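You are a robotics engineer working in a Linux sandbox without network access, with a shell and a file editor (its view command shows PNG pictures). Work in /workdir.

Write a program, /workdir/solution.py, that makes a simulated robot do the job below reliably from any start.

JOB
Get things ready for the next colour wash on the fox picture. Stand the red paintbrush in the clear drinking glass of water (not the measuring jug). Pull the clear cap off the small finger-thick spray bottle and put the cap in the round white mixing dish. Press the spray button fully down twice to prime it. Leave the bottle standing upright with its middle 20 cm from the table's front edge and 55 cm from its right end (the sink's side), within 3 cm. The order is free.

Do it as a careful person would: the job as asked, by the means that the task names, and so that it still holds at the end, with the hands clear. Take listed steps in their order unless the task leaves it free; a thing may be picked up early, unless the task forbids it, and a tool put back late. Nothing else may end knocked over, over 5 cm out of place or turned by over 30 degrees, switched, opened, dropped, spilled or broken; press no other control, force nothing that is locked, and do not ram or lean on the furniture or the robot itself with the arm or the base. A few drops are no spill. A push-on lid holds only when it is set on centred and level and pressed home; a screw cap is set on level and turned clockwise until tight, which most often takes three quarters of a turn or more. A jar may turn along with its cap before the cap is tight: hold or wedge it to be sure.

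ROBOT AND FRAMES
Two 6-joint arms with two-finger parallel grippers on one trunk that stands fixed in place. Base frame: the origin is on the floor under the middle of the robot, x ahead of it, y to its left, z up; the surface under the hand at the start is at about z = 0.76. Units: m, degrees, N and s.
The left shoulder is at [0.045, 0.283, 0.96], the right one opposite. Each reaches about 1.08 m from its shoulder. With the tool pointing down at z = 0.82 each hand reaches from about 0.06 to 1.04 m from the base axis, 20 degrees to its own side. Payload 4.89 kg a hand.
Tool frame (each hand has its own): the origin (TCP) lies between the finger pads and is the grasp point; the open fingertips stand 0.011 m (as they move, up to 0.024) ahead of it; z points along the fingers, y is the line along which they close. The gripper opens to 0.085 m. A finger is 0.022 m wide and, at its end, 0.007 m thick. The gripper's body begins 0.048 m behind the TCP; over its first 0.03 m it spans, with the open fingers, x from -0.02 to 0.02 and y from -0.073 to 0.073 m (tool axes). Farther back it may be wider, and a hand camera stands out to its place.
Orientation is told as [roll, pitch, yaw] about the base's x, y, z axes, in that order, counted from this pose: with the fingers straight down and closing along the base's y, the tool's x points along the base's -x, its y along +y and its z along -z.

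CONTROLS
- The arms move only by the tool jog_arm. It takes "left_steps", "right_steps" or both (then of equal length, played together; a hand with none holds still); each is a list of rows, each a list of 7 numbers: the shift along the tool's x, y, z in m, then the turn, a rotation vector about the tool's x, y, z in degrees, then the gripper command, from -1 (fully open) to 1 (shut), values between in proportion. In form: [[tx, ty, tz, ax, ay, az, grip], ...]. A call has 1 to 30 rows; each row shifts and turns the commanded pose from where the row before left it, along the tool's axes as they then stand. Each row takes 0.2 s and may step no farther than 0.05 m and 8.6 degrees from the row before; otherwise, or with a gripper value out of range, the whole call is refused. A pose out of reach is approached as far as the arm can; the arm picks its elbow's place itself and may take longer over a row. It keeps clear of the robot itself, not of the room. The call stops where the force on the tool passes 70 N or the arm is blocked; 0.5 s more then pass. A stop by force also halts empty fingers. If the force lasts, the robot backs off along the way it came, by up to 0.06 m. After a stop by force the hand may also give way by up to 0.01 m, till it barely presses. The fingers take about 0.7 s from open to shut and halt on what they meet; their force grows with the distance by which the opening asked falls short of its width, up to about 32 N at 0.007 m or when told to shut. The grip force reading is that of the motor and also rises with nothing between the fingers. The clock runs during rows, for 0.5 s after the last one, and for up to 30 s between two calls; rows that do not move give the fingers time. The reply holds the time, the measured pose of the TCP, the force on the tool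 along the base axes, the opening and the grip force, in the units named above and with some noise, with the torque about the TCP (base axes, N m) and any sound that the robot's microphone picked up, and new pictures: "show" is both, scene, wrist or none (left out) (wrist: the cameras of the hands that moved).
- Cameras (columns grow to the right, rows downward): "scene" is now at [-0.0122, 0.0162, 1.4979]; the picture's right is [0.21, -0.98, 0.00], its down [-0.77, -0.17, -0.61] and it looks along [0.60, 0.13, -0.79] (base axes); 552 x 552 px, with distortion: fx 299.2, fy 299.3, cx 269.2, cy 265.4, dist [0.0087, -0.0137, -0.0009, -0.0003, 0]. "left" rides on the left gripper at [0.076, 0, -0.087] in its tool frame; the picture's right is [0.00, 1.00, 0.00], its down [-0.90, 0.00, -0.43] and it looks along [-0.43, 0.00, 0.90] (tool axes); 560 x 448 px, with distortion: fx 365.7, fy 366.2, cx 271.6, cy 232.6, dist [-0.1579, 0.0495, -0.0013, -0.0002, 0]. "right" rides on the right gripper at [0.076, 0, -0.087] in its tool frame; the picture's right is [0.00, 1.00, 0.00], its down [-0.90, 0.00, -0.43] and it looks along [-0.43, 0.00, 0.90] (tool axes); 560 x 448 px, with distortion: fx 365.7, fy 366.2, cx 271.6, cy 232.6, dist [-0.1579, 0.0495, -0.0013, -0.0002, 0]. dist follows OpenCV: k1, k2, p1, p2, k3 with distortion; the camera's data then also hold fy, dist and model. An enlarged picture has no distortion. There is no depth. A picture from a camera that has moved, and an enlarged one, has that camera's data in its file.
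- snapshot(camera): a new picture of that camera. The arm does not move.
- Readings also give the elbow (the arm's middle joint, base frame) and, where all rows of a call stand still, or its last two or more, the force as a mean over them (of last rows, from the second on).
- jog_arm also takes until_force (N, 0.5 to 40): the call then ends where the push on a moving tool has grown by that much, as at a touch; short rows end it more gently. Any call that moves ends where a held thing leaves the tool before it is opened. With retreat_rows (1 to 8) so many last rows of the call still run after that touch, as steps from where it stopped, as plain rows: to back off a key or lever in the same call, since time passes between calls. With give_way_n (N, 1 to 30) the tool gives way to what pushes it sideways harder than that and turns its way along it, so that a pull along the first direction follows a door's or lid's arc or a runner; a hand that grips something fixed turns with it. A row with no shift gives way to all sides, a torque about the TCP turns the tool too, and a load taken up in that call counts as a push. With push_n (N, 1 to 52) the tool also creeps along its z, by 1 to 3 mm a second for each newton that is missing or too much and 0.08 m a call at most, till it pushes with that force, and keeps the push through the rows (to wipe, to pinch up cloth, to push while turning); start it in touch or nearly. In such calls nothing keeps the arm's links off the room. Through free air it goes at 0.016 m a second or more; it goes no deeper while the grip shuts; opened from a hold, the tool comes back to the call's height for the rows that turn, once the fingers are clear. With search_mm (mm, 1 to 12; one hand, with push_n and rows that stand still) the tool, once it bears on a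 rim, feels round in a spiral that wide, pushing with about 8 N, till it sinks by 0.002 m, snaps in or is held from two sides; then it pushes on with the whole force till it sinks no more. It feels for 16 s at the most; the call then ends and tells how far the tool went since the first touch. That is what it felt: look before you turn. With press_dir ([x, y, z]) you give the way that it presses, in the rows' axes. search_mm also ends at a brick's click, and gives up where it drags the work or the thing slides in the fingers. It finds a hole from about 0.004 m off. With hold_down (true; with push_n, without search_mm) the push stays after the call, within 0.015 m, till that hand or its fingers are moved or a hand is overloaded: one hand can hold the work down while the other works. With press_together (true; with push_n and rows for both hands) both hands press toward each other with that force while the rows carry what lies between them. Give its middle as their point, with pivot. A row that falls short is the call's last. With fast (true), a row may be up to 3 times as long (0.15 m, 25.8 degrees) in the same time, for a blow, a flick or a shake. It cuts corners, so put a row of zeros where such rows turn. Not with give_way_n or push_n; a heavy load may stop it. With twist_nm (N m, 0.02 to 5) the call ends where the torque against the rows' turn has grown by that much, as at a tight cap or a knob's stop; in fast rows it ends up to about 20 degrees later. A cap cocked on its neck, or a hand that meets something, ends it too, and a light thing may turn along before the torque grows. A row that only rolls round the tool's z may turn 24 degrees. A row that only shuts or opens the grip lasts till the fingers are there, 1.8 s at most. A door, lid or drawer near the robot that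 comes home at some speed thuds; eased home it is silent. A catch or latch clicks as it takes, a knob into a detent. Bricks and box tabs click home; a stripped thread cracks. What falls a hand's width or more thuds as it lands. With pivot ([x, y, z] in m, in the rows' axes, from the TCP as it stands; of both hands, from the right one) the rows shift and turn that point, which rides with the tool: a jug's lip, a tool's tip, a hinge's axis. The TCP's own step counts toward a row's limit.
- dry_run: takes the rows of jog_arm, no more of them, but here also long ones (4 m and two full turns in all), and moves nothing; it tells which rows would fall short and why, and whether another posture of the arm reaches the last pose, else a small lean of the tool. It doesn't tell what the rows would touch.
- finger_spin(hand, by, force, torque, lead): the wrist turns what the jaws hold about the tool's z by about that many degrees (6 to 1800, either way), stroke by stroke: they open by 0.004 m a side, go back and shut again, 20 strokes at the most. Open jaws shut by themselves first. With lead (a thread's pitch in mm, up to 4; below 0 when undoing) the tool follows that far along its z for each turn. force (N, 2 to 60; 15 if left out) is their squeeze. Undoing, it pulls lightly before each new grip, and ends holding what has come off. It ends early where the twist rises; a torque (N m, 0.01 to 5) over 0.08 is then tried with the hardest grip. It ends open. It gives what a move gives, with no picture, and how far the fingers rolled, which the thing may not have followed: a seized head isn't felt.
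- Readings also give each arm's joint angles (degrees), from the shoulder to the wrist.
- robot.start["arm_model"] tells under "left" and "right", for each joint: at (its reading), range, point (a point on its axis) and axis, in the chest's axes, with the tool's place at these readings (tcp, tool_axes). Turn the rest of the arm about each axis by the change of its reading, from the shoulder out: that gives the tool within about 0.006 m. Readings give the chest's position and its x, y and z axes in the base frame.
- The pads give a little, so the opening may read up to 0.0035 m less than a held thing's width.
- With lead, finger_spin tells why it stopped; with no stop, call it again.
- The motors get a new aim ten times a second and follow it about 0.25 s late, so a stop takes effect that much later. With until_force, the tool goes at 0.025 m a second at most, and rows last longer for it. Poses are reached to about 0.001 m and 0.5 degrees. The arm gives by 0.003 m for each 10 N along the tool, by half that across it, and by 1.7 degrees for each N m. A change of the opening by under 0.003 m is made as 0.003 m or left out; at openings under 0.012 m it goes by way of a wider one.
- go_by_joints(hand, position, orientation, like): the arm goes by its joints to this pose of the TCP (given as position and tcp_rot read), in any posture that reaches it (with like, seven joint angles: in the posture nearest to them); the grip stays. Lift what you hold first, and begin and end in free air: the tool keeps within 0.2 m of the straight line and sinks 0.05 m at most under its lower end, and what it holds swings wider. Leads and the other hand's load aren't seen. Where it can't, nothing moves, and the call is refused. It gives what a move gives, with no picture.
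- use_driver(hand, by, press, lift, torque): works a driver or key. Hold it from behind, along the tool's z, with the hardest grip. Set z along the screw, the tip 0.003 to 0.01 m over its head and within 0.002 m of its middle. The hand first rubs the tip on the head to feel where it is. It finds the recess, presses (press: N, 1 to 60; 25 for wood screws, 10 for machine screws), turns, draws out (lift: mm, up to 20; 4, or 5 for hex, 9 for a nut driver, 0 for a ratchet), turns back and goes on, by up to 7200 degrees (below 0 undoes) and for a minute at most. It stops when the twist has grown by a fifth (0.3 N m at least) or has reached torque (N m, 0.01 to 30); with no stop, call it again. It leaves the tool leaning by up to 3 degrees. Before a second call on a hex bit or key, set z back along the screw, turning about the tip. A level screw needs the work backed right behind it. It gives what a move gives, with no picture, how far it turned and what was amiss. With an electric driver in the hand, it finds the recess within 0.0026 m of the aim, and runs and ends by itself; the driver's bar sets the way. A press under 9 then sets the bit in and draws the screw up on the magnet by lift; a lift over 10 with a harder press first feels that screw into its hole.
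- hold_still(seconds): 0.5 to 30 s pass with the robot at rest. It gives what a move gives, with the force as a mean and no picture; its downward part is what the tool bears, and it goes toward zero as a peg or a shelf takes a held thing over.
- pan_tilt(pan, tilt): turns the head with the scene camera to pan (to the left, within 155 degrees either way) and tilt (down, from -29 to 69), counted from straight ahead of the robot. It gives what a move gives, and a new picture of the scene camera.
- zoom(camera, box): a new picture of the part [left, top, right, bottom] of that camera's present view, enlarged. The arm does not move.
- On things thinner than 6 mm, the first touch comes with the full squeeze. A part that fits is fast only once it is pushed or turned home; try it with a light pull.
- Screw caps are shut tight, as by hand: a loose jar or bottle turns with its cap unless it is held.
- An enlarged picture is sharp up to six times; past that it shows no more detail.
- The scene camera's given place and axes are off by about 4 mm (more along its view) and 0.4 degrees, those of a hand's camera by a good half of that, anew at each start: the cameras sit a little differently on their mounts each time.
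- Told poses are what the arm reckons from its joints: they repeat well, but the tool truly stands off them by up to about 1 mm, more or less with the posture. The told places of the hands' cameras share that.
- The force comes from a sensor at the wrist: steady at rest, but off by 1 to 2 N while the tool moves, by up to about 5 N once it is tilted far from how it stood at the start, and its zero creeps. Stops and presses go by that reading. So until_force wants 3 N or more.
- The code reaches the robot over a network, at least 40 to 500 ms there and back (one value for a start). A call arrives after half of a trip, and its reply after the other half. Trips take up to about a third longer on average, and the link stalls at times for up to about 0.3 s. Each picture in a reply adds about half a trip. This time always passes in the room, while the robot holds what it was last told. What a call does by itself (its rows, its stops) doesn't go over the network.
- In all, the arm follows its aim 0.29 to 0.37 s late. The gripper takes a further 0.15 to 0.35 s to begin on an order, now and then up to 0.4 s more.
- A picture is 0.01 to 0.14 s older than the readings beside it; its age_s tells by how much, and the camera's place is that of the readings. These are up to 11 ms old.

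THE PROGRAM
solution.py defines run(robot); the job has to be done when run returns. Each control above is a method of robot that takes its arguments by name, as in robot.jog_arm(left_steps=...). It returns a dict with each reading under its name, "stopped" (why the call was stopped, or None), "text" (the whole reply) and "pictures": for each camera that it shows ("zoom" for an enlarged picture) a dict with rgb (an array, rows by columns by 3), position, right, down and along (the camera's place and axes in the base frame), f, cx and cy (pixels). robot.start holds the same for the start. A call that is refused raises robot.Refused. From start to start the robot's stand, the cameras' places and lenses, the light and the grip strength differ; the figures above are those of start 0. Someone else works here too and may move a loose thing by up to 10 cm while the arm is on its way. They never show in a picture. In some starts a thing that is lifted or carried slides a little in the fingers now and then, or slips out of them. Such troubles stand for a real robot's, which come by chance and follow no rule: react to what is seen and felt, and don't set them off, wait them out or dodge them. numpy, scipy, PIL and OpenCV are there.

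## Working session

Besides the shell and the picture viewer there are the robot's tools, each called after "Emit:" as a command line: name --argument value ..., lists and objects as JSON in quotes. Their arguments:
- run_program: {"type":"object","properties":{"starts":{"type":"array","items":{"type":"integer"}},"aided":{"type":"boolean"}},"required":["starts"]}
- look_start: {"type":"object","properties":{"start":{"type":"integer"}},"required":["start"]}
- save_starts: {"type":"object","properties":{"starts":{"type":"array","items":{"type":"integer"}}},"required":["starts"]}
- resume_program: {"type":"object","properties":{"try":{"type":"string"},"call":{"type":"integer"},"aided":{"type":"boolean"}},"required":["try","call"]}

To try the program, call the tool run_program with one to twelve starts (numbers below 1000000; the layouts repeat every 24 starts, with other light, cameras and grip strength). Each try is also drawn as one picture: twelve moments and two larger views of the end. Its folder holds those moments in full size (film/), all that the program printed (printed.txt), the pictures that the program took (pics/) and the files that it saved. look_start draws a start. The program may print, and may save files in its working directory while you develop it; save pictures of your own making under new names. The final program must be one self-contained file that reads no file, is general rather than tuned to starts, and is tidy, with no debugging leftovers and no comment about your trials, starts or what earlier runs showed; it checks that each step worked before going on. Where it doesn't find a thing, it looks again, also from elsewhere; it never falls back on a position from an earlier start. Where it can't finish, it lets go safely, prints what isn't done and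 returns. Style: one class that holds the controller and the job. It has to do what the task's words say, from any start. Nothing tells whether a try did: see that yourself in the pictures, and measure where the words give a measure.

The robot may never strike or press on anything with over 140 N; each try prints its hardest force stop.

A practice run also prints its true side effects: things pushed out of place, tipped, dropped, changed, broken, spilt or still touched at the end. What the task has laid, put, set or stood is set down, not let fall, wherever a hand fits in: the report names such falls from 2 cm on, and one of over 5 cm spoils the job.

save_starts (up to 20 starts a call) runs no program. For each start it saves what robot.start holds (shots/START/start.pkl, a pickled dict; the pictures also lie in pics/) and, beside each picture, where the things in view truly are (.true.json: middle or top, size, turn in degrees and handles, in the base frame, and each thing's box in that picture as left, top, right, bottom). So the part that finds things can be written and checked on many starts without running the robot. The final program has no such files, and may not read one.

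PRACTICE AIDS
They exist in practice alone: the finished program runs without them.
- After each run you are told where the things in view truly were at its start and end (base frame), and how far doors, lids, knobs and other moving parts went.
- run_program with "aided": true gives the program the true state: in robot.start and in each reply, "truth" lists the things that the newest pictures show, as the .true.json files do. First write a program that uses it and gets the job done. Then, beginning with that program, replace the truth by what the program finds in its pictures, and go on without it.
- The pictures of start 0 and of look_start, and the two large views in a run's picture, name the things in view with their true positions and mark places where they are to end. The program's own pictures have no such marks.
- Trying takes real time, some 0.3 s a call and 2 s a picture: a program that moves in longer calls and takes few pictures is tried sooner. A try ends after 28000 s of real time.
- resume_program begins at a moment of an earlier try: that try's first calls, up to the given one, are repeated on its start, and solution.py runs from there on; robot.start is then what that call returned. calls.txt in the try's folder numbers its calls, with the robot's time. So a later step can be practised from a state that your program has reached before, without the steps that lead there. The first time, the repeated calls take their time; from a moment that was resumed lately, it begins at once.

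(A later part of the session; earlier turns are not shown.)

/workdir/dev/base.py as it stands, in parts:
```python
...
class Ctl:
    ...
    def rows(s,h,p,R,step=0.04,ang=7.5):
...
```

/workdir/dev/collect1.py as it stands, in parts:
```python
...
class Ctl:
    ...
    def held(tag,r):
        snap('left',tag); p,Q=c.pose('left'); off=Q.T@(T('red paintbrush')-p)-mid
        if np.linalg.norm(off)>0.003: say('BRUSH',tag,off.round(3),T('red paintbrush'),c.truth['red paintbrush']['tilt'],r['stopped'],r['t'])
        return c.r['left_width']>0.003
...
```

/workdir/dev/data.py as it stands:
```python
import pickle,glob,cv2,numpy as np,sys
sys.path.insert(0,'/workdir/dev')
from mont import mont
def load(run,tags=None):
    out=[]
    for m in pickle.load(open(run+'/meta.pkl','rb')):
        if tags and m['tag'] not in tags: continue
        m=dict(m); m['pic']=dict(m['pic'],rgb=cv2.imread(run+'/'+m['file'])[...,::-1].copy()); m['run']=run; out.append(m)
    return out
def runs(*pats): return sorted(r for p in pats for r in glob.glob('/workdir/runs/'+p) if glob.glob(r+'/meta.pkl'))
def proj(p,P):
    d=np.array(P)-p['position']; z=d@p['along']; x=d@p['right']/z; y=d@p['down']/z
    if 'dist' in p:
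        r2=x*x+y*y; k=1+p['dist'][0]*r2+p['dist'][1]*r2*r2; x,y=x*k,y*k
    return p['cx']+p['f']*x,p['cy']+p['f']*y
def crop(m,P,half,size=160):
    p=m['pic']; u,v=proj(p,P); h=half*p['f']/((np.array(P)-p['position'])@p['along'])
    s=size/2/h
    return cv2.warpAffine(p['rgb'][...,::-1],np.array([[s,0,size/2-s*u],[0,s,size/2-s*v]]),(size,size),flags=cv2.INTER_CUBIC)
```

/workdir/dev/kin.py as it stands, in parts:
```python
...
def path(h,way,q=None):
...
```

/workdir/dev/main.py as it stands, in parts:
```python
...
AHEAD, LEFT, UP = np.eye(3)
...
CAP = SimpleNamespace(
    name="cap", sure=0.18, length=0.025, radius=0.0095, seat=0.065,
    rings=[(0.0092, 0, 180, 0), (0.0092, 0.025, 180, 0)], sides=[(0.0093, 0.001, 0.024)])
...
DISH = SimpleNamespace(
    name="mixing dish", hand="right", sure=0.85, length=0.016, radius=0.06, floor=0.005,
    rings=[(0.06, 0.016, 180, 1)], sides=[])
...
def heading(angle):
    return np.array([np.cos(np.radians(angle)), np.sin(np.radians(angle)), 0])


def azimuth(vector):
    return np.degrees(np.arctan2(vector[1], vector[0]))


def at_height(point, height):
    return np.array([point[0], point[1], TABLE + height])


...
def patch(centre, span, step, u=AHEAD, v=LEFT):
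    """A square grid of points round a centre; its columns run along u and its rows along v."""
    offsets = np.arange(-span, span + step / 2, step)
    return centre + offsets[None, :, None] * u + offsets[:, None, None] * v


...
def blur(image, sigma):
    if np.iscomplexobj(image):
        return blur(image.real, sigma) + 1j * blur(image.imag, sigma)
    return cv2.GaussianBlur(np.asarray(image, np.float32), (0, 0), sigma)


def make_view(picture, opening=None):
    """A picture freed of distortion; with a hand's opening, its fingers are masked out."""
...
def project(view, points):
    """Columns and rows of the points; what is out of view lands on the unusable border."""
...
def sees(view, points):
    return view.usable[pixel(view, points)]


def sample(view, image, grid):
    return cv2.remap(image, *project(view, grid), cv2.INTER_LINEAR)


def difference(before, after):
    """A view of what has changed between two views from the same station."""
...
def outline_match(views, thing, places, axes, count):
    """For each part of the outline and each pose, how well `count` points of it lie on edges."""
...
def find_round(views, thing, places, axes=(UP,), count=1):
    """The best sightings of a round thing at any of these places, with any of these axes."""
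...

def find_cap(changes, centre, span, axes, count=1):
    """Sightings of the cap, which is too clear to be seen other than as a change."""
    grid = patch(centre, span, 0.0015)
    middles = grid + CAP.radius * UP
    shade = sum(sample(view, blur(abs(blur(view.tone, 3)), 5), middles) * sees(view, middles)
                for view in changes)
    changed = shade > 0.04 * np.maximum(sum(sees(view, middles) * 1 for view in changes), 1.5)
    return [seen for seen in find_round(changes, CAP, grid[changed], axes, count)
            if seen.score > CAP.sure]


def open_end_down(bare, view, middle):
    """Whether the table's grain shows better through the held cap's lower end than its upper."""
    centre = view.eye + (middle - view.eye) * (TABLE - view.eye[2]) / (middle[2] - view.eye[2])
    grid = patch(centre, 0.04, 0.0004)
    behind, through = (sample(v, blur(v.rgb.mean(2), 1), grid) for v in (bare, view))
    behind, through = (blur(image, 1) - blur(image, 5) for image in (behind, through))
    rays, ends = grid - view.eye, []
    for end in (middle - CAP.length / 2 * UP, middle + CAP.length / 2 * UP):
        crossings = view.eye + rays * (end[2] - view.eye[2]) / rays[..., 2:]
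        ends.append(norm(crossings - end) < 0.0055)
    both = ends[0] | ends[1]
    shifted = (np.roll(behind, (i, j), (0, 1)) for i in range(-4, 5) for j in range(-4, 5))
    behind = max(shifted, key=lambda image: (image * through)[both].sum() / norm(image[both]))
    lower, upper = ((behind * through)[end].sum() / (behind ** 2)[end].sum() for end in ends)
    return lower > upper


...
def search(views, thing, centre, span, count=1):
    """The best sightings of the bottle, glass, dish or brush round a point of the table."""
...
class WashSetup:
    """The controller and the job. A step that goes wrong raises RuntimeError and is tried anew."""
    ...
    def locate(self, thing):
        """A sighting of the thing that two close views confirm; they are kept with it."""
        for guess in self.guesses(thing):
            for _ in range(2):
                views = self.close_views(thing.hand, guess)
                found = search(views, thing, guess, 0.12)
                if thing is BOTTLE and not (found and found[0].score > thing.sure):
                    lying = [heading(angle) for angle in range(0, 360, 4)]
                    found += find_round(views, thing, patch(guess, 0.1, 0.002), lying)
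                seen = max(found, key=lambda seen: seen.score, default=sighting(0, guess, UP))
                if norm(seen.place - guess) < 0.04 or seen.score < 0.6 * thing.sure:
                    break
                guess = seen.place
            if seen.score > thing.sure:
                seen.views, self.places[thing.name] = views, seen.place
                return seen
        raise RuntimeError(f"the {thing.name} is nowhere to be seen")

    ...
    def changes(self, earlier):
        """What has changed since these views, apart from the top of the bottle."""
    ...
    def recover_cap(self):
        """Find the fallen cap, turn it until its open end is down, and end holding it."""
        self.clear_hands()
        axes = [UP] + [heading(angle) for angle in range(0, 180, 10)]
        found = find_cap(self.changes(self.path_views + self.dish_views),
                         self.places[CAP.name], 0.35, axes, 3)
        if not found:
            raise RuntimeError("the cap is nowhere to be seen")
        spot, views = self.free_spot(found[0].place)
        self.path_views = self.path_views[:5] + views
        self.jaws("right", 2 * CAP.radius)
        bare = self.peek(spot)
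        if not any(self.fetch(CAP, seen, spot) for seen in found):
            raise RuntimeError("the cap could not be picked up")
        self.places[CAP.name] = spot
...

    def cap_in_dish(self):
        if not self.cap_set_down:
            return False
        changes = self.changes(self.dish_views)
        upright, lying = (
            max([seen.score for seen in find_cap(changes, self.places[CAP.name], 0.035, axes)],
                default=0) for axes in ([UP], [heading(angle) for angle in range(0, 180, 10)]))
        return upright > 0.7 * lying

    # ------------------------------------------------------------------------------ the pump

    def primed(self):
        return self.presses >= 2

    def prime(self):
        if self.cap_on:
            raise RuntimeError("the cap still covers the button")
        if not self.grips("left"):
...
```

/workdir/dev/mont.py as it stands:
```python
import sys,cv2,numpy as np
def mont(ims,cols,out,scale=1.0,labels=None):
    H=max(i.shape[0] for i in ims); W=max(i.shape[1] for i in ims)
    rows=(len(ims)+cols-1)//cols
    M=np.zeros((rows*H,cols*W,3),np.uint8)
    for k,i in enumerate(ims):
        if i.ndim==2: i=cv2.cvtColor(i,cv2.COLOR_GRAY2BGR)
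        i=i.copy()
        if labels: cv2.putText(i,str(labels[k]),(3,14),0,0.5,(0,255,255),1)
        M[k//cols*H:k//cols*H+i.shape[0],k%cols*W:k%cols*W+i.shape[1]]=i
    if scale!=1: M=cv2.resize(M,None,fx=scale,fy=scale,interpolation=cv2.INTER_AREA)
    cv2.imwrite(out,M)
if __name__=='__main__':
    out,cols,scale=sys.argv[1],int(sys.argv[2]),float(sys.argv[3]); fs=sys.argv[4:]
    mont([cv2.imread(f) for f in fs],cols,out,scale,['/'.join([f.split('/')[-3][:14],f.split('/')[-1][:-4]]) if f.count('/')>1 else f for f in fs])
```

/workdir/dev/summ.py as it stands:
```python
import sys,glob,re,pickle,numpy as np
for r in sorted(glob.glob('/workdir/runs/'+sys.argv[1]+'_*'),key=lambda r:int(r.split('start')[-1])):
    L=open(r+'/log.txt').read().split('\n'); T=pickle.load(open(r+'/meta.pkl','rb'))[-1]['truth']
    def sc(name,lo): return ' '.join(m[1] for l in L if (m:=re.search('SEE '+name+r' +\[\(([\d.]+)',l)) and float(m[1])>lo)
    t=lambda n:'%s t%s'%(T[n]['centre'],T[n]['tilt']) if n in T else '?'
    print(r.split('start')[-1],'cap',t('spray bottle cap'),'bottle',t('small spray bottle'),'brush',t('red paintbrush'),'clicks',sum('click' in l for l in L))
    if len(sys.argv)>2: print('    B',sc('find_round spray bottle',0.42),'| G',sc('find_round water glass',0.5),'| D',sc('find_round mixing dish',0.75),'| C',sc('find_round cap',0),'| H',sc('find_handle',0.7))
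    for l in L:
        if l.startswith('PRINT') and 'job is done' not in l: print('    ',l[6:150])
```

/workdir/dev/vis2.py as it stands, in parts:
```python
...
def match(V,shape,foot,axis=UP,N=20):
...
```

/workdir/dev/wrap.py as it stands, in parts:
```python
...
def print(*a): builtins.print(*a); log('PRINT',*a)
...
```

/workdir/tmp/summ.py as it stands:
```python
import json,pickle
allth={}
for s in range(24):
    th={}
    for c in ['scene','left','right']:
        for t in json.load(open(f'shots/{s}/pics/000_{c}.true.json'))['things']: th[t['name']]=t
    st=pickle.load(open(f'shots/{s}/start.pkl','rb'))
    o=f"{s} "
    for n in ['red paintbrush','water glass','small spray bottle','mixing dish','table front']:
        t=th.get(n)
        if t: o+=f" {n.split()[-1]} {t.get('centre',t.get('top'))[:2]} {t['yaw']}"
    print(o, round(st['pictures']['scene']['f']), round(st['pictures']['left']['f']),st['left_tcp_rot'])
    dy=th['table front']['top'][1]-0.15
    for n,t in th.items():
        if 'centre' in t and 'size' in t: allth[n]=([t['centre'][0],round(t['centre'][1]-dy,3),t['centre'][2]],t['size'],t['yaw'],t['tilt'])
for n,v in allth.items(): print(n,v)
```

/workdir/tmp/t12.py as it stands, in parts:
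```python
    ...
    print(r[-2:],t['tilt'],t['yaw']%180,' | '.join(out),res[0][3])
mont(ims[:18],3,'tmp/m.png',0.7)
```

Emit:
run_program --starts '[17,20,24,25,26,27,28,29,30,31]' --aided true

```text
start 17: the program ran to its end; ended at 268 s after 143 calls; force stops 0; side effects: none; picture: runs/018_start17/film.png
truly, at the start (base frame, m): red paintbrush middle [0.563, 0.033, 0.764], turned -57.0 degrees; water glass middle [0.79, -0.039, 0.817], turned -90.0 degrees; small spray bottle middle [0.772, -0.132, 0.798], turned -90.0 degrees; spray button middle [0.772, -0.132, 0.841], slid to -0.0 (shut 0.0, open 0.005); table front top [0.345, 0.05, 0.76], turned -90.0 degrees; spray bottle cap middle [0.772, -0.132, 0.837], turned -90.0 degrees; red paint pan middle [0.715, -0.318, 0.766], turned -10.0 degrees; yellow paint pan middle [0.715, -0.28, 0.766], turned -50.0 degrees; blank card middle [0.585, -0.25, 0.76], turned -93.0 degrees; orange paint pan middle [0.715, -0.242, 0.766], turned -90.0 degrees; paint tin middle [0.735, -0.28, 0.766], turned -90.0 degrees; green paint pan middle [0.755, -0.318, 0.766], turned 110.0 degrees; blue paint pan middle [0.755, -0.28, 0.766], turned 70.0 degrees; brown paint pan middle [0.755, -0.242, 0.766], turned 30.0 degrees; mixing dish middle [0.75, -0.42, 0.769], turned -90.0 degrees; clear ruler middle [0.612, 0.255, 0.761], turned -60.0 degrees
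truly, at the end (base frame, m): red paintbrush middle [0.802, -0.061, 0.856], turned 9.0 degrees; water glass middle [0.79, -0.039, 0.817], turned -90.0 degrees; small spray bottle middle [0.42, -0.1, 0.798], turned -91.0 degrees; spray button middle [0.42, -0.1, 0.841], slid to -0.0 (shut 0.0, open 0.005); table front top [0.345, 0.05, 0.76], turned -90.0 degrees; fan rotor middle [0.748, 0.555, 0.875], turned to 0.0 degrees (shut 0.0, open 360.0); paper ball middle [0.53, -0.58, 0.775], turned -70.0 degrees; pencil middle [0.49, 0.38, 0.764], turned -87.0 degrees; pencil sketch card middle [0.59, 0.428, 0.76], turned -86.0 degrees; scarlet pen cap middle [0.646, 0.337, 0.764], turned -157.0 degrees; sponge middle [0.7, -0.835, 0.926]; dark red pen cap middle [0.635, 0.262, 0.764], turned -146.0 degrees; clear ruler middle [0.612, 0.255, 0.761], turned -60.0 degrees
truly, parts that move: spray button slides from 0 (shut) to 5 (open) mm: -0 at the start, -0 to 5 on the way, -0 at the end; fan rotor turns from 0 (shut) to 360 (open) degrees: 0 at the start, 0 to 0 on the way, 0 at the end; fan switch slides from 0 (shut) to 12 (open) mm: 0 at the start, 0 to 0 on the way, 0 at the end
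The job is done.

start 20: the program ran to its end; ended at 251 s after 143 calls; force stops 0; side effects: none; picture: runs/018_start20/film.png
truly, at the start (base frame, m): red paintbrush middle [0.563, 0.083, 0.764], turned -57.0 degrees; water glass middle [0.79, 0.011, 0.817], turned -90.0 degrees; small spray bottle middle [0.772, -0.082, 0.798], turned -90.0 degrees; spray button middle [0.772, -0.082, 0.841], slid to -0.0 (shut 0.0, open 0.005); table front top [0.345, 0.1, 0.76], turned -90.0 degrees; clear ruler middle [0.612, 0.305, 0.761], turned -60.0 degrees; dark red felt pen middle [0.674, 0.254, 0.764], turned -146.0 degrees; painted fox card middle [0.68, 0.12, 0.76], turned -92.0 degrees; dark red pen cap middle [0.635, 0.312, 0.764], turned -146.0 degrees; blank card middle [0.585, -0.2, 0.76], turned -93.0 degrees; scarlet felt pen middle [0.674, 0.322, 0.764], turned -157.0 degrees; orange felt pen middle [0.732, 0.224, 0.764], turned 28.0 degrees; salmon felt pen middle [0.716, 0.285, 0.764], turned -145.0 degrees; salmon pen cap middle [0.677, 0.343, 0.764], turned -145.0 degrees
truly, at the end (base frame, m): red paintbrush middle [0.799, -0.007, 0.852], turned 13.0 degrees; water glass middle [0.79, 0.011, 0.817], turned -90.0 degrees; small spray bottle middle [0.422, -0.05, 0.798], turned -90.0 degrees; spray button middle [0.422, -0.05, 0.841], slid to -0.0 (shut 0.0, open 0.005); table front top [0.345, 0.1, 0.76], turned -90.0 degrees; paper ball middle [0.53, -0.53, 0.775], turned -70.0 degrees; pencil middle [0.49, 0.43, 0.764], turned -87.0 degrees; pencil sketch card middle [0.59, 0.478, 0.76], turned -86.0 degrees; fan rotor middle [0.748, 0.605, 0.875], turned to 0.0 degrees (shut 0.0, open 360.0); sponge middle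 [0.7, -0.785, 0.926]; scarlet pen cap middle [0.646, 0.387, 0.764], turned -157.0 degrees; clear ruler middle [0.612, 0.305, 0.761], turned -60.0 degrees; dark red pen cap middle [0.635, 0.312, 0.764], turned -146.0 degrees; salmon pen cap middle [0.677, 0.343, 0.764], turned -145.0 degrees; scarlet felt pen middle [0.674, 0.322, 0.764], turned -157.0 degrees
truly, parts that move: spray button slides from 0 (shut) to 5 (open) mm: -0 at the start, -0 to 5 on the way, -0 at the end; fan rotor turns from 0 (shut) to 360 (open) degrees: 0 at the start, 0 to 0 on the way, 0 at the end
The job is done.

start 24: the program ran to its end; ended at 285 s after 144 calls; force stops 0; side effects: none; picture: runs/018_start24/film.png
truly, at the start (base frame, m): red paintbrush middle [0.563, 0.134, 0.764], turned -57.0 degrees; water glass middle [0.79, 0.061, 0.817], turned -90.0 degrees; small spray bottle middle [0.772, -0.032, 0.798], turned -90.0 degrees; spray button middle [0.772, -0.032, 0.841], slid to -0.0 (shut 0.0, open 0.005); table front top [0.345, 0.15, 0.76], turned -90.0 degrees; blank card middle [0.585, -0.15, 0.76], turned -93.0 degrees; yellow paint pan middle [0.715, -0.18, 0.766], turned -50.0 degrees; orange paint pan middle [0.715, -0.142, 0.766], turned -90.0 degrees; spray bottle cap middle [0.772, -0.032, 0.837], turned -90.0 degrees; red paint pan middle [0.715, -0.218, 0.766], turned -10.0 degrees; paint tin middle [0.735, -0.18, 0.766], turned -90.0 degrees; blue paint pan middle [0.755, -0.18, 0.766], turned 70.0 degrees; brown paint pan middle [0.755, -0.142, 0.766], turned 30.0 degrees; green paint pan middle [0.755, -0.218, 0.766], turned 110.0 degrees; painted fox card middle [0.68, 0.17, 0.76], turned -92.0 degrees; dark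 red felt pen middle [0.673, 0.304, 0.764], turned -146.0 degrees
truly, at the end (base frame, m): red paintbrush middle [0.798, 0.038, 0.856], turned 6.0 degrees; water glass middle [0.79, 0.061, 0.817], turned -90.0 degrees; small spray bottle middle [0.427, -0.001, 0.798], turned -90.0 degrees; spray button middle [0.427, -0.001, 0.841], slid to -0.0 (shut 0.0, open 0.005); table front top [0.345, 0.15, 0.76], turned -90.0 degrees; sponge middle [0.7, -0.735, 0.926]; pencil middle [0.49, 0.48, 0.764], turned -87.0 degrees; paper ball middle [0.53, -0.48, 0.775], turned -70.0 degrees; pencil sketch card middle [0.59, 0.528, 0.76], turned -86.0 degrees; scarlet pen cap middle [0.646, 0.437, 0.764], turned -157.0 degrees; clear ruler middle [0.612, 0.355, 0.761], turned -60.0 degrees; dark red pen cap middle [0.635, 0.362, 0.764], turned -146.0 degrees; fan rotor middle [0.748, 0.655, 0.875], turned to 0.0 degrees (shut 0.0, open 360.0); salmon pen cap middle [0.677, 0.393, 0.764], turned -145.0 degrees; scarlet felt pen middle [0.673, 0.373, 0.764], turned -157.0 degrees
truly, parts that move: spray button slides from 0 (shut) to 5 (open) mm: -0 at the start, -0 to -0 on the way, -0 at the end; fan rotor turns from 0 (shut) to 360 (open) degrees: 0 at the start, 0 to 0 on the way, 0 at the end
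The job is done.

start 25: the program ran to its end; ended at 248 s after 147 calls; force stops 0; side effects: none; picture: runs/018_start25/film.png
truly, at the start (base frame, m): red paintbrush middle [0.563, 0.033, 0.764], turned -57.0 degrees; water glass middle [0.79, -0.039, 0.817], turned -90.0 degrees; small spray bottle middle [0.772, -0.132, 0.798], turned -90.0 degrees; spray button middle [0.772, -0.132, 0.841], slid to -0.0 (shut 0.0, open 0.005); table front top [0.345, 0.05, 0.76], turned -90.0 degrees; blank card middle [0.585, -0.25, 0.76], turned -93.0 degrees; clear ruler middle [0.612, 0.255, 0.761], turned -60.0 degrees; dark red felt pen middle [0.674, 0.204, 0.764], turned -146.0 degrees; red paint pan middle [0.715, -0.318, 0.766], turned -10.0 degrees; dark red pen cap middle [0.635, 0.262, 0.764], turned -146.0 degrees; yellow paint pan middle [0.715, -0.28, 0.766], turned -50.0 degrees; painted fox card middle [0.68, 0.07, 0.76], turned -92.0 degrees; scarlet felt pen middle [0.673, 0.272, 0.764], turned -157.0 degrees; orange paint pan middle [0.715, -0.242, 0.766], turned -90.0 degrees; paint tin middle [0.735, -0.28, 0.766], turned -90.0 degrees; orange felt pen middle [0.732, 0.174, 0.764], turned 28.0 degrees
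truly, at the end (base frame, m): red paintbrush middle [0.799, -0.063, 0.857], turned 14.0 degrees; water glass middle [0.79, -0.039, 0.817], turned -90.0 degrees; small spray bottle middle [0.422, -0.102, 0.798], turned -90.0 degrees; spray button middle [0.422, -0.102, 0.841], slid to -0.0 (shut 0.0, open 0.005); table front top [0.345, 0.05, 0.76], turned -90.0 degrees; fan rotor middle [0.748, 0.555, 0.875], turned to 0.0 degrees (shut 0.0, open 360.0); paper ball middle [0.53, -0.58, 0.775], turned -70.0 degrees; pencil middle [0.49, 0.38, 0.764], turned -87.0 degrees; pencil sketch card middle [0.59, 0.428, 0.76], turned -86.0 degrees; scarlet pen cap middle [0.646, 0.337, 0.764], turned -157.0 degrees; fan switch middle [0.734, 0.537, 0.788], slid to 0.0 (shut 0.0, open 0.012); sponge middle [0.7, -0.835, 0.926]; dark red pen cap middle [0.635, 0.262, 0.764], turned -146.0 degrees; clear ruler middle [0.612, 0.255, 0.761], turned -60.0 degrees
truly, parts that move: spray button slides from 0 (shut) to 5 (open) mm: -0 at the start, -0 to 5 on the way, -0 at the end; fan rotor turns from 0 (shut) to 360 (open) degrees: 0 at the start, 0 to 0 on the way, 0 at the end; fan switch slides from 0 (shut) to 12 (open) mm: 0 at the start, 0 to 0 on the way, 0 at the end
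The job is done.

start 26: the program ran to its end; ended at 259 s after 142 calls; force stops 0; side effects: none; picture: runs/018_start26/film.png
truly, at the start (base frame, m): red paintbrush middle [0.563, 0.083, 0.764], turned -57.0 degrees; water glass middle [0.79, 0.011, 0.817], turned -90.0 degrees; small spray bottle middle [0.772, -0.082, 0.798], turned -90.0 degrees; spray button middle [0.772, -0.082, 0.841], slid to -0.0 (shut 0.0, open 0.005); table front top [0.345, 0.1, 0.76], turned -90.0 degrees; red paint pan middle [0.715, -0.268, 0.766], turned -10.0 degrees; yellow paint pan middle [0.715, -0.23, 0.766], turned -50.0 degrees; blank card middle [0.585, -0.2, 0.76], turned -93.0 degrees; mixing dish middle [0.75, -0.37, 0.769], turned -90.0 degrees; green paint pan middle [0.755, -0.268, 0.766], turned 110.0 degrees; paint tin middle [0.735, -0.23, 0.766], turned -90.0 degrees; orange paint pan middle [0.715, -0.192, 0.766], turned -90.0 degrees; blue paint pan middle [0.755, -0.23, 0.766], turned 70.0 degrees; spray bottle cap middle [0.772, -0.082, 0.837], turned -90.0 degrees; brown paint pan middle [0.755, -0.192, 0.766], turned 30.0 degrees; paper ball middle [0.53, -0.53, 0.775], turned -70.0 degrees
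truly, at the end (base frame, m): red paintbrush middle [0.8, -0.012, 0.856], turned 14.0 degrees; water glass middle [0.79, 0.011, 0.817], turned -90.0 degrees; small spray bottle middle [0.427, -0.051, 0.798], turned -90.0 degrees; spray button middle [0.427, -0.051, 0.841], slid to -0.0 (shut 0.0, open 0.005); table front top [0.345, 0.1, 0.76], turned -90.0 degrees; paper ball middle [0.53, -0.53, 0.775], turned -70.0 degrees; pencil middle [0.49, 0.43, 0.764], turned -87.0 degrees; fan rotor middle [0.748, 0.605, 0.875], turned to 0.0 degrees (shut 0.0, open 360.0); pencil sketch card middle [0.59, 0.478, 0.76], turned -86.0 degrees; sponge middle [0.7, -0.785, 0.926]; scarlet pen cap middle [0.646, 0.387, 0.764], turned -157.0 degrees; clear ruler middle [0.612, 0.305, 0.761], turned -60.0 degrees; dark red pen cap middle [0.635, 0.312, 0.764], turned -146.0 degrees; salmon pen cap middle [0.677, 0.343, 0.764], turned -145.0 degrees; scarlet felt pen middle [0.674, 0.322, 0.764], turned -157.0 degrees
truly, parts that move: spray button slides from 0 (shut) to 5 (open) mm: -0 at the start, -0 to 5 on the way, -0 at the end; fan rotor turns from 0 (shut) to 360 (open) degrees: 0 at the start, 0 to 0 on the way, 0 at the end
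The job is done.

start 27: the program ran to its end; ended at 250 s after 143 calls; force stops 0; side effects: none; picture: runs/018_start27/film.png
truly, at the start (base frame, m): red paintbrush middle [0.563, 0.134, 0.764], turned -57.0 degrees; water glass middle [0.79, 0.061, 0.817], turned -90.0 degrees; small spray bottle middle [0.772, -0.032, 0.798], turned -90.0 degrees; spray button middle [0.772, -0.032, 0.841], slid to -0.0 (shut 0.0, open 0.005); table front top [0.345, 0.15, 0.76], turned -90.0 degrees; blank card middle [0.585, -0.15, 0.76], turned -93.0 degrees; yellow paint pan middle [0.715, -0.18, 0.766], turned -50.0 degrees; red paint pan middle [0.715, -0.218, 0.766], turned -10.0 degrees; spray bottle cap middle [0.772, -0.032, 0.837], turned -90.0 degrees; orange paint pan middle [0.715, -0.142, 0.766], turned -90.0 degrees; paint tin middle [0.735, -0.18, 0.766], turned -90.0 degrees; blue paint pan middle [0.755, -0.18, 0.766], turned 70.0 degrees; green paint pan middle [0.755, -0.218, 0.766], turned 110.0 degrees; brown paint pan middle [0.755, -0.142, 0.766], turned 30.0 degrees; clear ruler middle [0.612, 0.355, 0.761], turned -60.0 degrees; painted fox card middle [0.68, 0.17, 0.76], turned -92.0 degrees
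truly, at the end (base frame, m): red paintbrush middle [0.799, 0.038, 0.856], turned 12.0 degrees; water glass middle [0.79, 0.061, 0.817], turned -90.0 degrees; small spray bottle middle [0.427, -0.002, 0.798], turned -90.0 degrees; spray button middle [0.427, -0.002, 0.841], slid to -0.0 (shut 0.0, open 0.005); table front top [0.345, 0.15, 0.76], turned -90.0 degrees; sponge middle [0.7, -0.735, 0.926]; pencil middle [0.49, 0.48, 0.764], turned -87.0 degrees; paper ball middle [0.53, -0.48, 0.775], turned -70.0 degrees; pencil sketch card middle [0.59, 0.528, 0.76], turned -86.0 degrees; scarlet pen cap middle [0.646, 0.437, 0.764], turned -157.0 degrees; clear ruler middle [0.612, 0.355, 0.761], turned -60.0 degrees; dark red pen cap middle [0.635, 0.362, 0.764], turned -146.0 degrees; fan rotor middle [0.748, 0.655, 0.875], turned to 0.0 degrees (shut 0.0, open 360.0); salmon pen cap middle [0.677, 0.393, 0.764], turned -145.0 degrees; scarlet felt pen middle [0.673, 0.373, 0.764], turned -157.0 degrees
truly, parts that move: spray button slides from 0 (shut) to 5 (open) mm: -0 at the start, -0 to -0 on the way, -0 at the end; fan rotor turns from 0 (shut) to 360 (open) degrees: 0 at the start, 0 to 0 on the way, 0 at the end
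The job is done.

start 28: the program ran to its end; ended at 257 s after 143 calls; force stops 0; side effects: none; picture: runs/018_start28/film.png
truly, at the start (base frame, m): red paintbrush middle [0.563, 0.034, 0.764], turned -57.0 degrees; water glass middle [0.79, -0.039, 0.817], turned -90.0 degrees; small spray bottle middle [0.772, -0.132, 0.798], turned -90.0 degrees; spray button middle [0.772, -0.132, 0.841], slid to -0.0 (shut 0.0, open 0.005); table front top [0.345, 0.05, 0.76], turned -90.0 degrees; clear ruler middle [0.612, 0.255, 0.761], turned -60.0 degrees; dark red pen cap middle [0.635, 0.262, 0.764], turned -146.0 degrees; dark red felt pen middle [0.673, 0.204, 0.764], turned -146.0 degrees; scarlet felt pen middle [0.673, 0.273, 0.764], turned -157.0 degrees; salmon pen cap middle [0.677, 0.293, 0.764], turned -145.0 degrees; painted fox card middle [0.68, 0.07, 0.76], turned -92.0 degrees; orange felt pen middle [0.732, 0.174, 0.764], turned 28.0 degrees; salmon felt pen middle [0.716, 0.235, 0.764], turned -145.0 degrees; scarlet pen cap middle [0.646, 0.337, 0.764], turned -157.0 degrees; pencil middle [0.49, 0.38, 0.764], turned -87.0 degrees; blank card middle [0.585, -0.25, 0.76], turned -93.0 degrees
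truly, at the end (base frame, m): red paintbrush middle [0.797, -0.062, 0.856], turned 17.0 degrees; water glass middle [0.79, -0.039, 0.817], turned -90.0 degrees; small spray bottle middle [0.419, -0.101, 0.798], turned -90.0 degrees; spray button middle [0.419, -0.101, 0.841], slid to -0.0 (shut 0.0, open 0.005); table front top [0.345, 0.05, 0.76], turned -90.0 degrees; fan rotor middle [0.748, 0.555, 0.875], turned to 0.0 degrees (shut 0.0, open 360.0); paper ball middle [0.53, -0.58, 0.775], turned -70.0 degrees; pencil middle [0.49, 0.38, 0.764], turned -87.0 degrees; pencil sketch card middle [0.59, 0.428, 0.76], turned -86.0 degrees; scarlet pen cap middle [0.646, 0.337, 0.764], turned -157.0 degrees; fan switch middle [0.734, 0.537, 0.788], slid to 0.0 (shut 0.0, open 0.012); sponge middle [0.7, -0.835, 0.926]; dark red pen cap middle [0.635, 0.262, 0.764], turned -146.0 degrees; clear ruler middle [0.612, 0.255, 0.761], turned -60.0 degrees
truly, parts that move: spray button slides from 0 (shut) to 5 (open) mm: -0 at the start, -0 to 5 on the way, -0 at the end; fan rotor turns from 0 (shut) to 360 (open) degrees: 0 at the start, 0 to 0 on the way, 0 at the end; fan switch slides from 0 (shut) to 12 (open) mm: 0 at the start, 0 to 0 on the way, 0 at the end
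The job is done.

start 29: the program ran to its end; ended at 235 s after 142 calls; force stops 0; side effects: none; picture: runs/018_start29/film.png
truly, at the start (base frame, m): red paintbrush middle [0.563, 0.083, 0.764], turned -57.0 degrees; water glass middle [0.79, 0.011, 0.817], turned -90.0 degrees; small spray bottle middle [0.772, -0.082, 0.798], turned -90.0 degrees; spray button middle [0.772, -0.082, 0.841], slid to -0.0 (shut 0.0, open 0.005); table front top [0.345, 0.1, 0.76], turned -90.0 degrees; blank card middle [0.585, -0.2, 0.76], turned -93.0 degrees; spray bottle cap middle [0.772, -0.082, 0.837], turned -90.0 degrees; yellow paint pan middle [0.715, -0.23, 0.766], turned -50.0 degrees; orange paint pan middle [0.715, -0.192, 0.766], turned -90.0 degrees; red paint pan middle [0.715, -0.268, 0.766], turned -10.0 degrees; paint tin middle [0.735, -0.23, 0.766], turned -90.0 degrees; clear ruler middle [0.612, 0.305, 0.761], turned -60.0 degrees; blue paint pan middle [0.755, -0.23, 0.766], turned 70.0 degrees; brown paint pan middle [0.755, -0.192, 0.766], turned 30.0 degrees; dark red pen cap middle [0.635, 0.312, 0.764], turned -146.0 degrees; green paint pan middle [0.755, -0.268, 0.766], turned 110.0 degrees
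truly, at the end (base frame, m): red paintbrush middle [0.799, -0.013, 0.857], turned 14.0 degrees; water glass middle [0.79, 0.011, 0.817], turned -90.0 degrees; small spray bottle middle [0.425, -0.051, 0.798], turned -90.0 degrees; spray button middle [0.425, -0.051, 0.841], slid to -0.0 (shut 0.0, open 0.005); table front top [0.345, 0.1, 0.76], turned -90.0 degrees; paper ball middle [0.53, -0.53, 0.775], turned -70.0 degrees; pencil middle [0.49, 0.43, 0.764], turned -87.0 degrees; pencil sketch card middle [0.59, 0.478, 0.76], turned -86.0 degrees; fan rotor middle [0.748, 0.605, 0.875], turned to 0.0 degrees (shut 0.0, open 360.0); sponge middle [0.7, -0.785, 0.926]; scarlet pen cap middle [0.646, 0.387, 0.764], turned -157.0 degrees; clear ruler middle [0.612, 0.305, 0.761], turned -60.0 degrees; dark red pen cap middle [0.635, 0.312, 0.764], turned -146.0 degrees; salmon pen cap middle [0.677, 0.343, 0.764], turned -145.0 degrees; scarlet felt pen middle [0.674, 0.322, 0.764], turned -157.0 degrees
truly, parts that move: spray button slides from 0 (shut) to 5 (open) mm: -0 at the start, -0 to 5 on the way, -0 at the end; fan rotor turns from 0 (shut) to 360 (open) degrees: 0 at the start, 0 to 0 on the way, 0 at the end
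The job is done.

start 30: the program ran to its end; ended at 250 s after 143 calls; force stops 0; side effects: none; picture: runs/018_start30/film.png
truly, at the start (base frame, m): red paintbrush middle [0.563, 0.133, 0.764], turned -57.0 degrees; water glass middle [0.79, 0.061, 0.817], turned -90.0 degrees; small spray bottle middle [0.772, -0.032, 0.798], turned -90.0 degrees; spray button middle [0.772, -0.032, 0.841], slid to -0.0 (shut 0.0, open 0.005); table front top [0.345, 0.15, 0.76], turned -90.0 degrees; painted fox card middle [0.68, 0.17, 0.76], turned -92.0 degrees; dark red felt pen middle [0.674, 0.304, 0.764], turned -146.0 degrees; clear ruler middle [0.612, 0.355, 0.761], turned -60.0 degrees; dark red pen cap middle [0.635, 0.362, 0.764], turned -146.0 degrees; orange felt pen middle [0.732, 0.274, 0.764], turned 28.0 degrees; scarlet felt pen middle [0.674, 0.372, 0.764], turned -157.0 degrees; orange pen cap middle [0.765, 0.212, 0.764], turned 28.0 degrees; salmon felt pen middle [0.716, 0.335, 0.764], turned -145.0 degrees; blank card middle [0.585, -0.15, 0.76], turned -93.0 degrees; spray bottle cap middle [0.772, -0.032, 0.837], turned -90.0 degrees; salmon pen cap middle [0.677, 0.393, 0.764], turned -145.0 degrees
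truly, at the end (base frame, m): red paintbrush middle [0.799, 0.038, 0.856], turned 13.0 degrees; water glass middle [0.79, 0.061, 0.817], turned -90.0 degrees; small spray bottle middle [0.419, -0.001, 0.798], turned -90.0 degrees; spray button middle [0.419, -0.001, 0.841], slid to -0.0 (shut 0.0, open 0.005); table front top [0.345, 0.15, 0.76], turned -90.0 degrees; sponge middle [0.7, -0.735, 0.926]; pencil middle [0.49, 0.48, 0.764], turned -87.0 degrees; paper ball middle [0.53, -0.48, 0.775], turned -70.0 degrees; pencil sketch card middle [0.59, 0.528, 0.76], turned -86.0 degrees; scarlet pen cap middle [0.646, 0.437, 0.764], turned -157.0 degrees; clear ruler middle [0.612, 0.355, 0.761], turned -60.0 degrees; dark red pen cap middle [0.635, 0.362, 0.764], turned -146.0 degrees; fan rotor middle [0.748, 0.655, 0.875], turned to 0.0 degrees (shut 0.0, open 360.0); salmon pen cap middle [0.677, 0.393, 0.764], turned -145.0 degrees; scarlet felt pen middle [0.674, 0.372, 0.764], turned -157.0 degrees
truly, parts that move: spray button slides from 0 (shut) to 5 (open) mm: -0 at the start, -0 to 5 on the way, -0 at the end; fan rotor turns from 0 (shut) to 360 (open) degrees: 0 at the start, 0 to 0 on the way, 0 at the end
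The job is done.

start 31: the program ran to its end; ended at 242 s after 144 calls; force stops 0; side effects: none; picture: runs/018_start31/film.png
truly, at the start (base frame, m): red paintbrush middle [0.563, 0.033, 0.764], turned -57.0 degrees; water glass middle [0.79, -0.039, 0.817], turned -90.0 degrees; small spray bottle middle [0.772, -0.132, 0.798], turned -90.0 degrees; spray button middle [0.772, -0.132, 0.841], slid to -0.0 (shut 0.0, open 0.005); table front top [0.345, 0.05, 0.76], turned -90.0 degrees; dark red felt pen middle [0.674, 0.204, 0.764], turned -146.0 degrees; painted fox card middle [0.68, 0.07, 0.76], turned -92.0 degrees; clear ruler middle [0.612, 0.255, 0.761], turned -60.0 degrees; dark red pen cap middle [0.635, 0.262, 0.764], turned -146.0 degrees; orange felt pen middle [0.732, 0.174, 0.764], turned 28.0 degrees; scarlet felt pen middle [0.673, 0.272, 0.764], turned -157.0 degrees; salmon felt pen middle [0.716, 0.235, 0.764], turned -145.0 degrees; blank card middle [0.585, -0.25, 0.76], turned -93.0 degrees; salmon pen cap middle [0.677, 0.293, 0.764], turned -145.0 degrees; orange pen cap middle [0.765, 0.112, 0.764], turned 28.0 degrees; scarlet pen cap middle [0.646, 0.337, 0.764], turned -157.0 degrees
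truly, at the end (base frame, m): red paintbrush middle [0.796, -0.064, 0.857], turned 18.0 degrees; water glass middle [0.79, -0.039, 0.817], turned -90.0 degrees; small spray bottle middle [0.415, -0.101, 0.798], turned -90.0 degrees; spray button middle [0.415, -0.101, 0.841], slid to -0.0 (shut 0.0, open 0.005); table front top [0.345, 0.05, 0.76], turned -90.0 degrees; paper ball middle [0.53, -0.58, 0.775], turned -70.0 degrees; fan rotor middle [0.748, 0.555, 0.875], turned to 0.0 degrees (shut 0.0, open 360.0); pencil middle [0.49, 0.38, 0.764], turned -87.0 degrees; pencil sketch card middle [0.59, 0.428, 0.76], turned -86.0 degrees; scarlet pen cap middle [0.646, 0.337, 0.764], turned -157.0 degrees; sponge middle [0.7, -0.835, 0.926]; dark red pen cap middle [0.635, 0.262, 0.764], turned -146.0 degrees; clear ruler middle [0.612, 0.255, 0.761], turned -60.0 degrees
truly, parts that move: spray button slides from 0 (shut) to 5 (open) mm: -0 at the start, -0 to 5 on the way, -0 at the end; fan rotor turns from 0 (shut) to 360 (open) degrees: 0 at the start, 0 to 0 on the way, 0 at the end; fan switch slides from 0 (shut) to 12 (open) mm: 0 at the start, 0 to 0 on the way, 0 at the end
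The job is done.
```

```bash
cd /workdir; python3 dev/summ.py 018 v
```

```text
17 cap [0.748, -0.42, 0.777] t0 bottle [0.42, -0.1, 0.798] t0 brush [0.802, -0.061, 0.856] t24 clicks 2
    B 0.7 0.68 0.8 0.61 0.63 0.63 0.75 | G 0.74 0.77 0.9 0.79 0.86 | D 1.0 0.98 0.82 | C 0.33 0.22 | H 0.95 0.95 0.94 0.95 0.95 0.94 1.04
20 cap [0.75, -0.37, 0.777] t0 bottle [0.422, -0.05, 0.798] t0 brush [0.799, -0.007, 0.852] t29 clicks 2
    B 0.67 0.49 0.66 0.76 0.64 0.65 0.71 0.72 | G 0.61 0.66 0.55 0.81 0.66 0.78 | D 0.99 0.99 0.86 | C 0.19 0.2 | H 0.94 0.94 0.98 0.94 0.94 0.96 0.94 1.0
24 cap [0.75, -0.318, 0.777] t0 bottle [0.427, -0.001, 0.798] t0 brush [0.798, 0.038, 0.856] t23 clicks 2
    B 0.72 0.76 0.82 0.64 0.65 0.72 0.74 | G 0.75 0.84 0.84 0.85 0.84 0.83 | D 1.0 0.99 0.96 | C 0.39 0.2 | H 0.95 0.95 0.95 0.95 0.96 1.01
25 cap [0.753, -0.423, 0.777] t0 bottle [0.422, -0.102, 0.798] t0 brush [0.799, -0.063, 0.857] t21 clicks 2
    B 0.61 0.73 0.77 0.61 0.58 0.66 0.73 | G 0.62 0.71 0.81 0.76 0.77 | D 0.95 1.0 0.82 | C 0.41 0.2 | H 1.0 0.99 0.96 0.95 0.96 0.96 0.86
26 cap [0.749, -0.372, 0.777] t0 bottle [0.427, -0.051, 0.798] t0 brush [0.8, -0.012, 0.856] t22 clicks 2
    B 0.66 0.68 0.78 0.6 0.6 0.69 0.68 | G 0.67 0.69 0.82 0.72 0.77 | D 0.99 0.96 0.77 | C 0.19 0.15 | H 0.94 0.95 0.95 0.98 0.94 0.94 0.94 0.99
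27 cap [0.75, -0.322, 0.777] t0 bottle [0.427, -0.002, 0.798] t0 brush [0.799, 0.038, 0.856] t23 clicks 2
    B 0.6 0.71 0.8 0.6 0.58 0.6 0.69 | G 0.77 0.6 0.61 0.71 0.69 0.62 | D 1.0 0.98 | C 0.41 0.22 | H 0.94 0.94 0.95 0.95 0.95 0.96
28 cap [0.748, -0.421, 0.777] t0 bottle [0.419, -0.101, 0.798] t0 brush [0.797, -0.062, 0.856] t23 clicks 2
    B 0.69 0.75 0.79 0.64 0.65 0.69 0.76 | G 0.78 0.84 0.89 0.82 0.82 | D 0.99 0.98 0.83 | C 0.51 0.23 | H 0.92 0.96 0.92 0.94 0.95 0.95 0.98
29 cap [0.751, -0.37, 0.777] t0 bottle [0.425, -0.051, 0.798] t0 brush [0.799, -0.013, 0.857] t22 clicks 2
    B 0.69 0.48 0.71 0.82 0.66 0.65 0.7 0.68 | G 0.79 0.83 0.66 0.71 0.85 0.65 | D 1.0 1.0 0.93 | C 0.46 0.23 | H 0.94 0.95 0.97 0.97 0.94 0.95 0.95 1.0
30 cap [0.749, -0.322, 0.777] t0 bottle [0.419, -0.001, 0.798] t0 brush [0.799, 0.038, 0.856] t23 clicks 2
    B 0.65 0.71 0.81 0.63 0.6 0.67 0.77 | G 0.71 0.8 0.78 0.92 0.8 0.81 | D 1.0 0.98 0.9 | C 0.45 0.22 | H 0.96 0.96 0.94 0.95 0.94 1.04
31 cap [0.752, -0.42, 0.777] t0 bottle [0.415, -0.101, 0.798] t0 brush [0.796, -0.064, 0.857] t21 clicks 2
    B 0.68 0.71 0.82 0.63 0.61 0.73 0.71 | G 0.58 0.79 0.82 0.76 0.77 | D 0.95 0.99 0.86 | C 0.52 0.28 | H 0.97 0.97 0.94 0.95 0.96 0.95 0.98
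```

```bash
cd /workdir; cat > tmp/t14.py <<'E'
import sys,time; sys.path.insert(0,'dev')
from data import load,runs,mont
from main import *
V=lambda m:make_view(m['pic'],None if m['cam']=='scene' or m['zoom'] else m['width'][m['cam']])
ims=[]
for r in runs('018_*'):
    ms=load(r); A=[m for m in ms if 'locate<pull_cap' in m['tag']][-2:]; B=[m for m in ms if 'cap_in_dish' in m['tag']][-2:]
    C=np.array(ms[-1]['truth']['spray bottle cap']['centre'])
    ch=[difference(V(a),V(b)) for a,b in zip(A,B)]
    for v in ch:
        u,w=project(v,C); ims.append(cv2.resize(cv2.getRectSubPix((128+500*v.tone).clip(0,255).astype(np.uint8),(100,100),(float(u),float(w))),None,fx=2,fy=2,interpolation=cv2.INTER_CUBIC))
    sh=[round(float(sample(v,blur(abs(blur(v.tone,3)),5),C[None,None])[0,0]),3) for v in ch]
    null=[round(float(sample(v,blur(abs(blur(v.tone,3)),5),patch(C+[0.04,0,0],0.01,0.002)).max()),3) for v in ch]
    out=[]
    for h in (0,0.005):
        f=find_round(ch,CAP,patch(at_height(C,h),0.01,0.0015))[0]; l=find_round(ch,CAP,patch(at_height(C,h),0.02,0.0015),[heading(a) for a in range(0,180,10)])[0]
        out.append('%.2f/%.2f %s'%(f.score,l.score,outline_match(ch,CAP,f.place[None],UP,20)[:,0].round(2)))
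    m=[m for m in ms if m['tag']=='look<move_cap'][0]; d=search([V(m)],DISH,at_height(C,0),0.007)[0]
    print(r[-2:],sh,null,out,'dish %.2f'%d.score)
mont(ims,6,'tmp/m.png',1)
E
python3 tmp/t14.py
```

```text
17 [0.085, 0.042] [0.013, 0.011] ['0.33/0.22 [0.21 0.35 0.29 0.58]', '0.34/0.23 [0.19 0.36 0.31 0.6 ]'] dish 0.82
20 [0.037, 0.019] [0.013, 0.011] ['0.26/0.20 [0.13 0.25 0.32 0.41]', '0.27/0.18 [0.14 0.29 0.31 0.4 ]'] dish 0.86
24 [0.111, 0.073] [0.012, 0.021] ['0.39/0.20 [0.39 0.47 0.31 0.41]', '0.42/0.22 [0.38 0.49 0.37 0.45]'] dish 0.96
25 [0.078, 0.029] [0.016, 0.022] ['0.41/0.20 [0.36 0.32 0.64 0.4 ]', '0.42/0.18 [0.41 0.32 0.56 0.42]'] dish 0.82
26 [0.057, 0.038] [0.015, 0.018] ['0.19/0.16 [0.09 0.12 0.34 0.36]', '0.21/0.15 [0.14 0.12 0.33 0.35]'] dish 0.86
27 [0.104, 0.072] [0.007, 0.016] ['0.41/0.22 [0.26 0.5  0.44 0.47]', '0.40/0.23 [0.28 0.46 0.36 0.56]'] dish 0.71
28 [0.072, 0.02] [0.009, 0.008] ['0.51/0.23 [0.32 0.49 0.61 0.69]', '0.56/0.23 [0.45 0.51 0.58 0.76]'] dish 0.83
29 [0.109, 0.057] [0.013, 0.02] ['0.46/0.23 [0.31 0.44 0.54 0.6 ]', '0.47/0.24 [0.31 0.46 0.47 0.69]'] dish 0.93
30 [0.054, 0.019] [0.007, 0.015] ['0.45/0.22 [0.29 0.5  0.53 0.55]', '0.49/0.22 [0.34 0.51 0.52 0.63]'] dish 0.90
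31 [0.132, 0.067] [0.006, 0.012] ['0.52/0.28 [0.38 0.51 0.53 0.71]', '0.55/0.30 [0.4  0.56 0.51 0.8 ]'] dish 0.86
```

View /workdir/tmp/m.png

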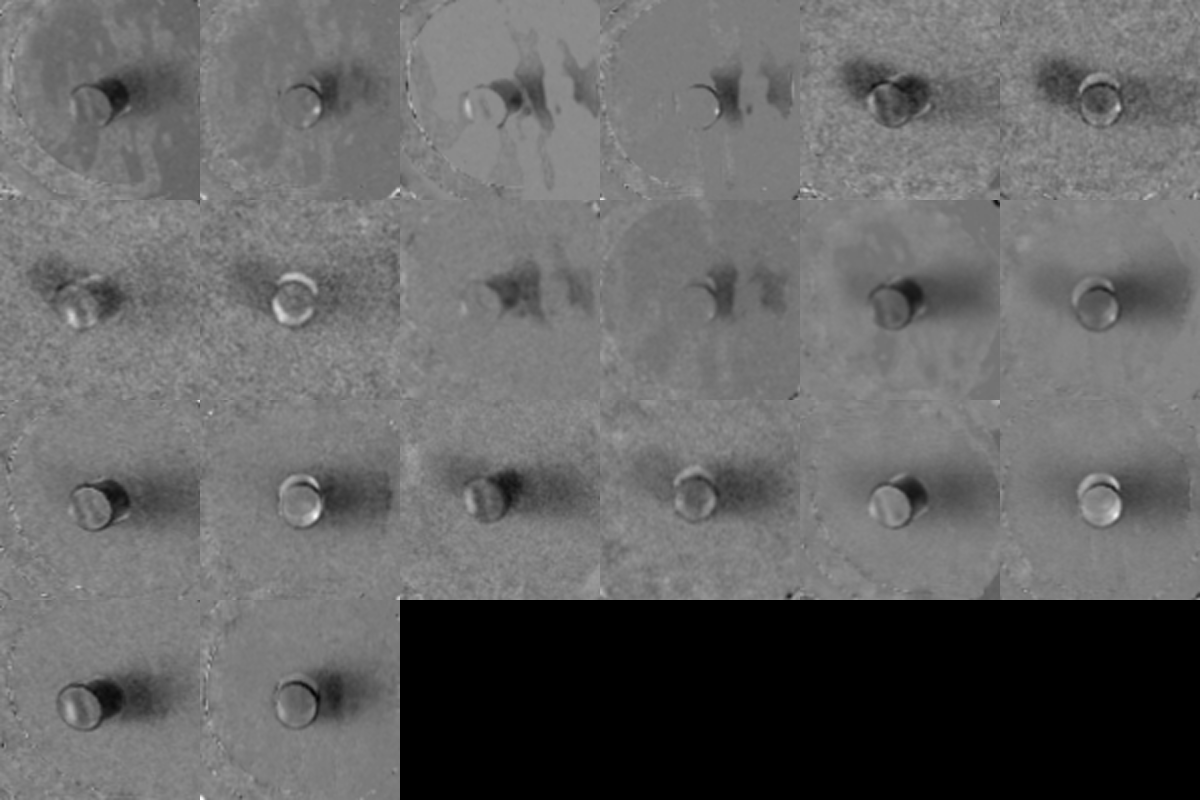

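```bash
cd /workdir; python3 - <<'E'
s=open('dev/main.py').read()
a=s.index('def find_cap('); b=s.index('def open_end_down')
s=s[:a]+'''def shaded(changes, centre, span):
    """The places round a centre where something of about the cap's size has come or gone."""
    grid = patch(centre, span, 0.0015)
    seen = [sees(view, grid) * 1.0 for view in changes]
    shade = sum(sample(view, blur(abs(blur(view.tone, 3)), 5), grid) * weight
                for view, weight in zip(changes, seen)) / np.maximum(sum(seen), 1.5)
    return grid[cv2.dilate(shade, np.ones((17, 17))) > 0.04]


'''+s[b:]
a=s.index("        changes = self.changes(self.dish_views)\n"); b=s.index("    # ------------------------------------------------------------------------------ the pump")
s=s[:a]+'''        changes = self.changes(self.dish_views)
        places = shaded(changes, at_height(self.places[CAP.name], DISH.floor), 0.03)
        if not len(places):
            return False
        upright, lying = (find_round(changes, CAP, places, axes)[0].score
                          for axes in ([UP], level_axes(180, 10)))
        return lying < max(0.25, upright + 0.05)

'''+s[b:]
s=s.replace('''        axes = [UP] + [heading(angle) for angle in range(0, 180, 10)]
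        found = find_cap(self.changes(self.path_views + self.dish_views),
                         self.places[CAP.name], 0.35, axes, 3)
''','''        changes = self.changes(self.path_views + self.dish_views)
        found = find_round(changes, CAP, shaded(changes, self.places[CAP.name], 0.35),
                           [UP] + level_axes(180, 10), 3)
        found = [seen for seen in found if seen.score > CAP.sure]
''')
s=s.replace('''                    lying = [heading(angle) for angle in range(0, 360, 4)]
                    found += find_round(views, thing, patch(guess, 0.1, 0.002), lying)
''','''                    found += find_round(views, thing, patch(guess, 0.1, 0.002), level_axes(360, 4))
''')
s=s.replace('''def azimuth(vector):''','''def level_axes(arc, step):
    return [heading(angle) for angle in range(0, arc, step)]


def azimuth(vector):''')
s=s.replace('name="cap", sure=0.18','name="cap", sure=0.15')
open('dev/main.py','w').write(s)
E
cat > dev/fault.py <<'E'

RNG=None; DONE=set()
def slip(s,name,kw,where,match,lo,hi,key,minrows=8,wide=0.03):
    """open the fingers part way through a carry"""
    if name!='jog_arm' or key in DONE or not match(where): return
    h='left' if 'left_steps' in kw else 'right'; rows=kw[h+'_steps']
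    if len(rows)<minrows or not s.job.held[h]: return
    DONE.add(key); k=max(1,int(RNG.uniform(lo,hi)*len(rows))); g=rows[0][6]; print('FAULT',key,k,len(rows))
    kw[h+'_steps']=[r[:6]+[g if i<k else 1-2*wide/0.085] for i,r in enumerate(rows)][:k+4]
    r=s.r.jog_arm(**kw); s.job.readings.update(r)
    kw[h+'_steps']=[[0,0,0,0,0,0,g]]
def HOOK(s,name,kw,where):
    global RNG
    if RNG is None: RNG=np.random.default_rng(int(abs(s.start['left_position'][0])*1e4)+SEED)
    SCENARIO(s,name,kw,where)
E
cat > tmp/sc.py <<'E'
SEED=1
def SCENARIO(s,name,kw,where):
    slip(s,name,kw,where,lambda w:w=='move<move_cap',0.05,0.8,'cap',minrows=12)
_stop=WashSetup.prime
def prime(self): self.presses=2
WashSetup.prime=prime; WashSetup.brush_in_glass=lambda self:True
E
cat dev/main.py dev/wrap.py dev/fault.py tmp/sc.py > solution.py
```

```text
(no output)
```

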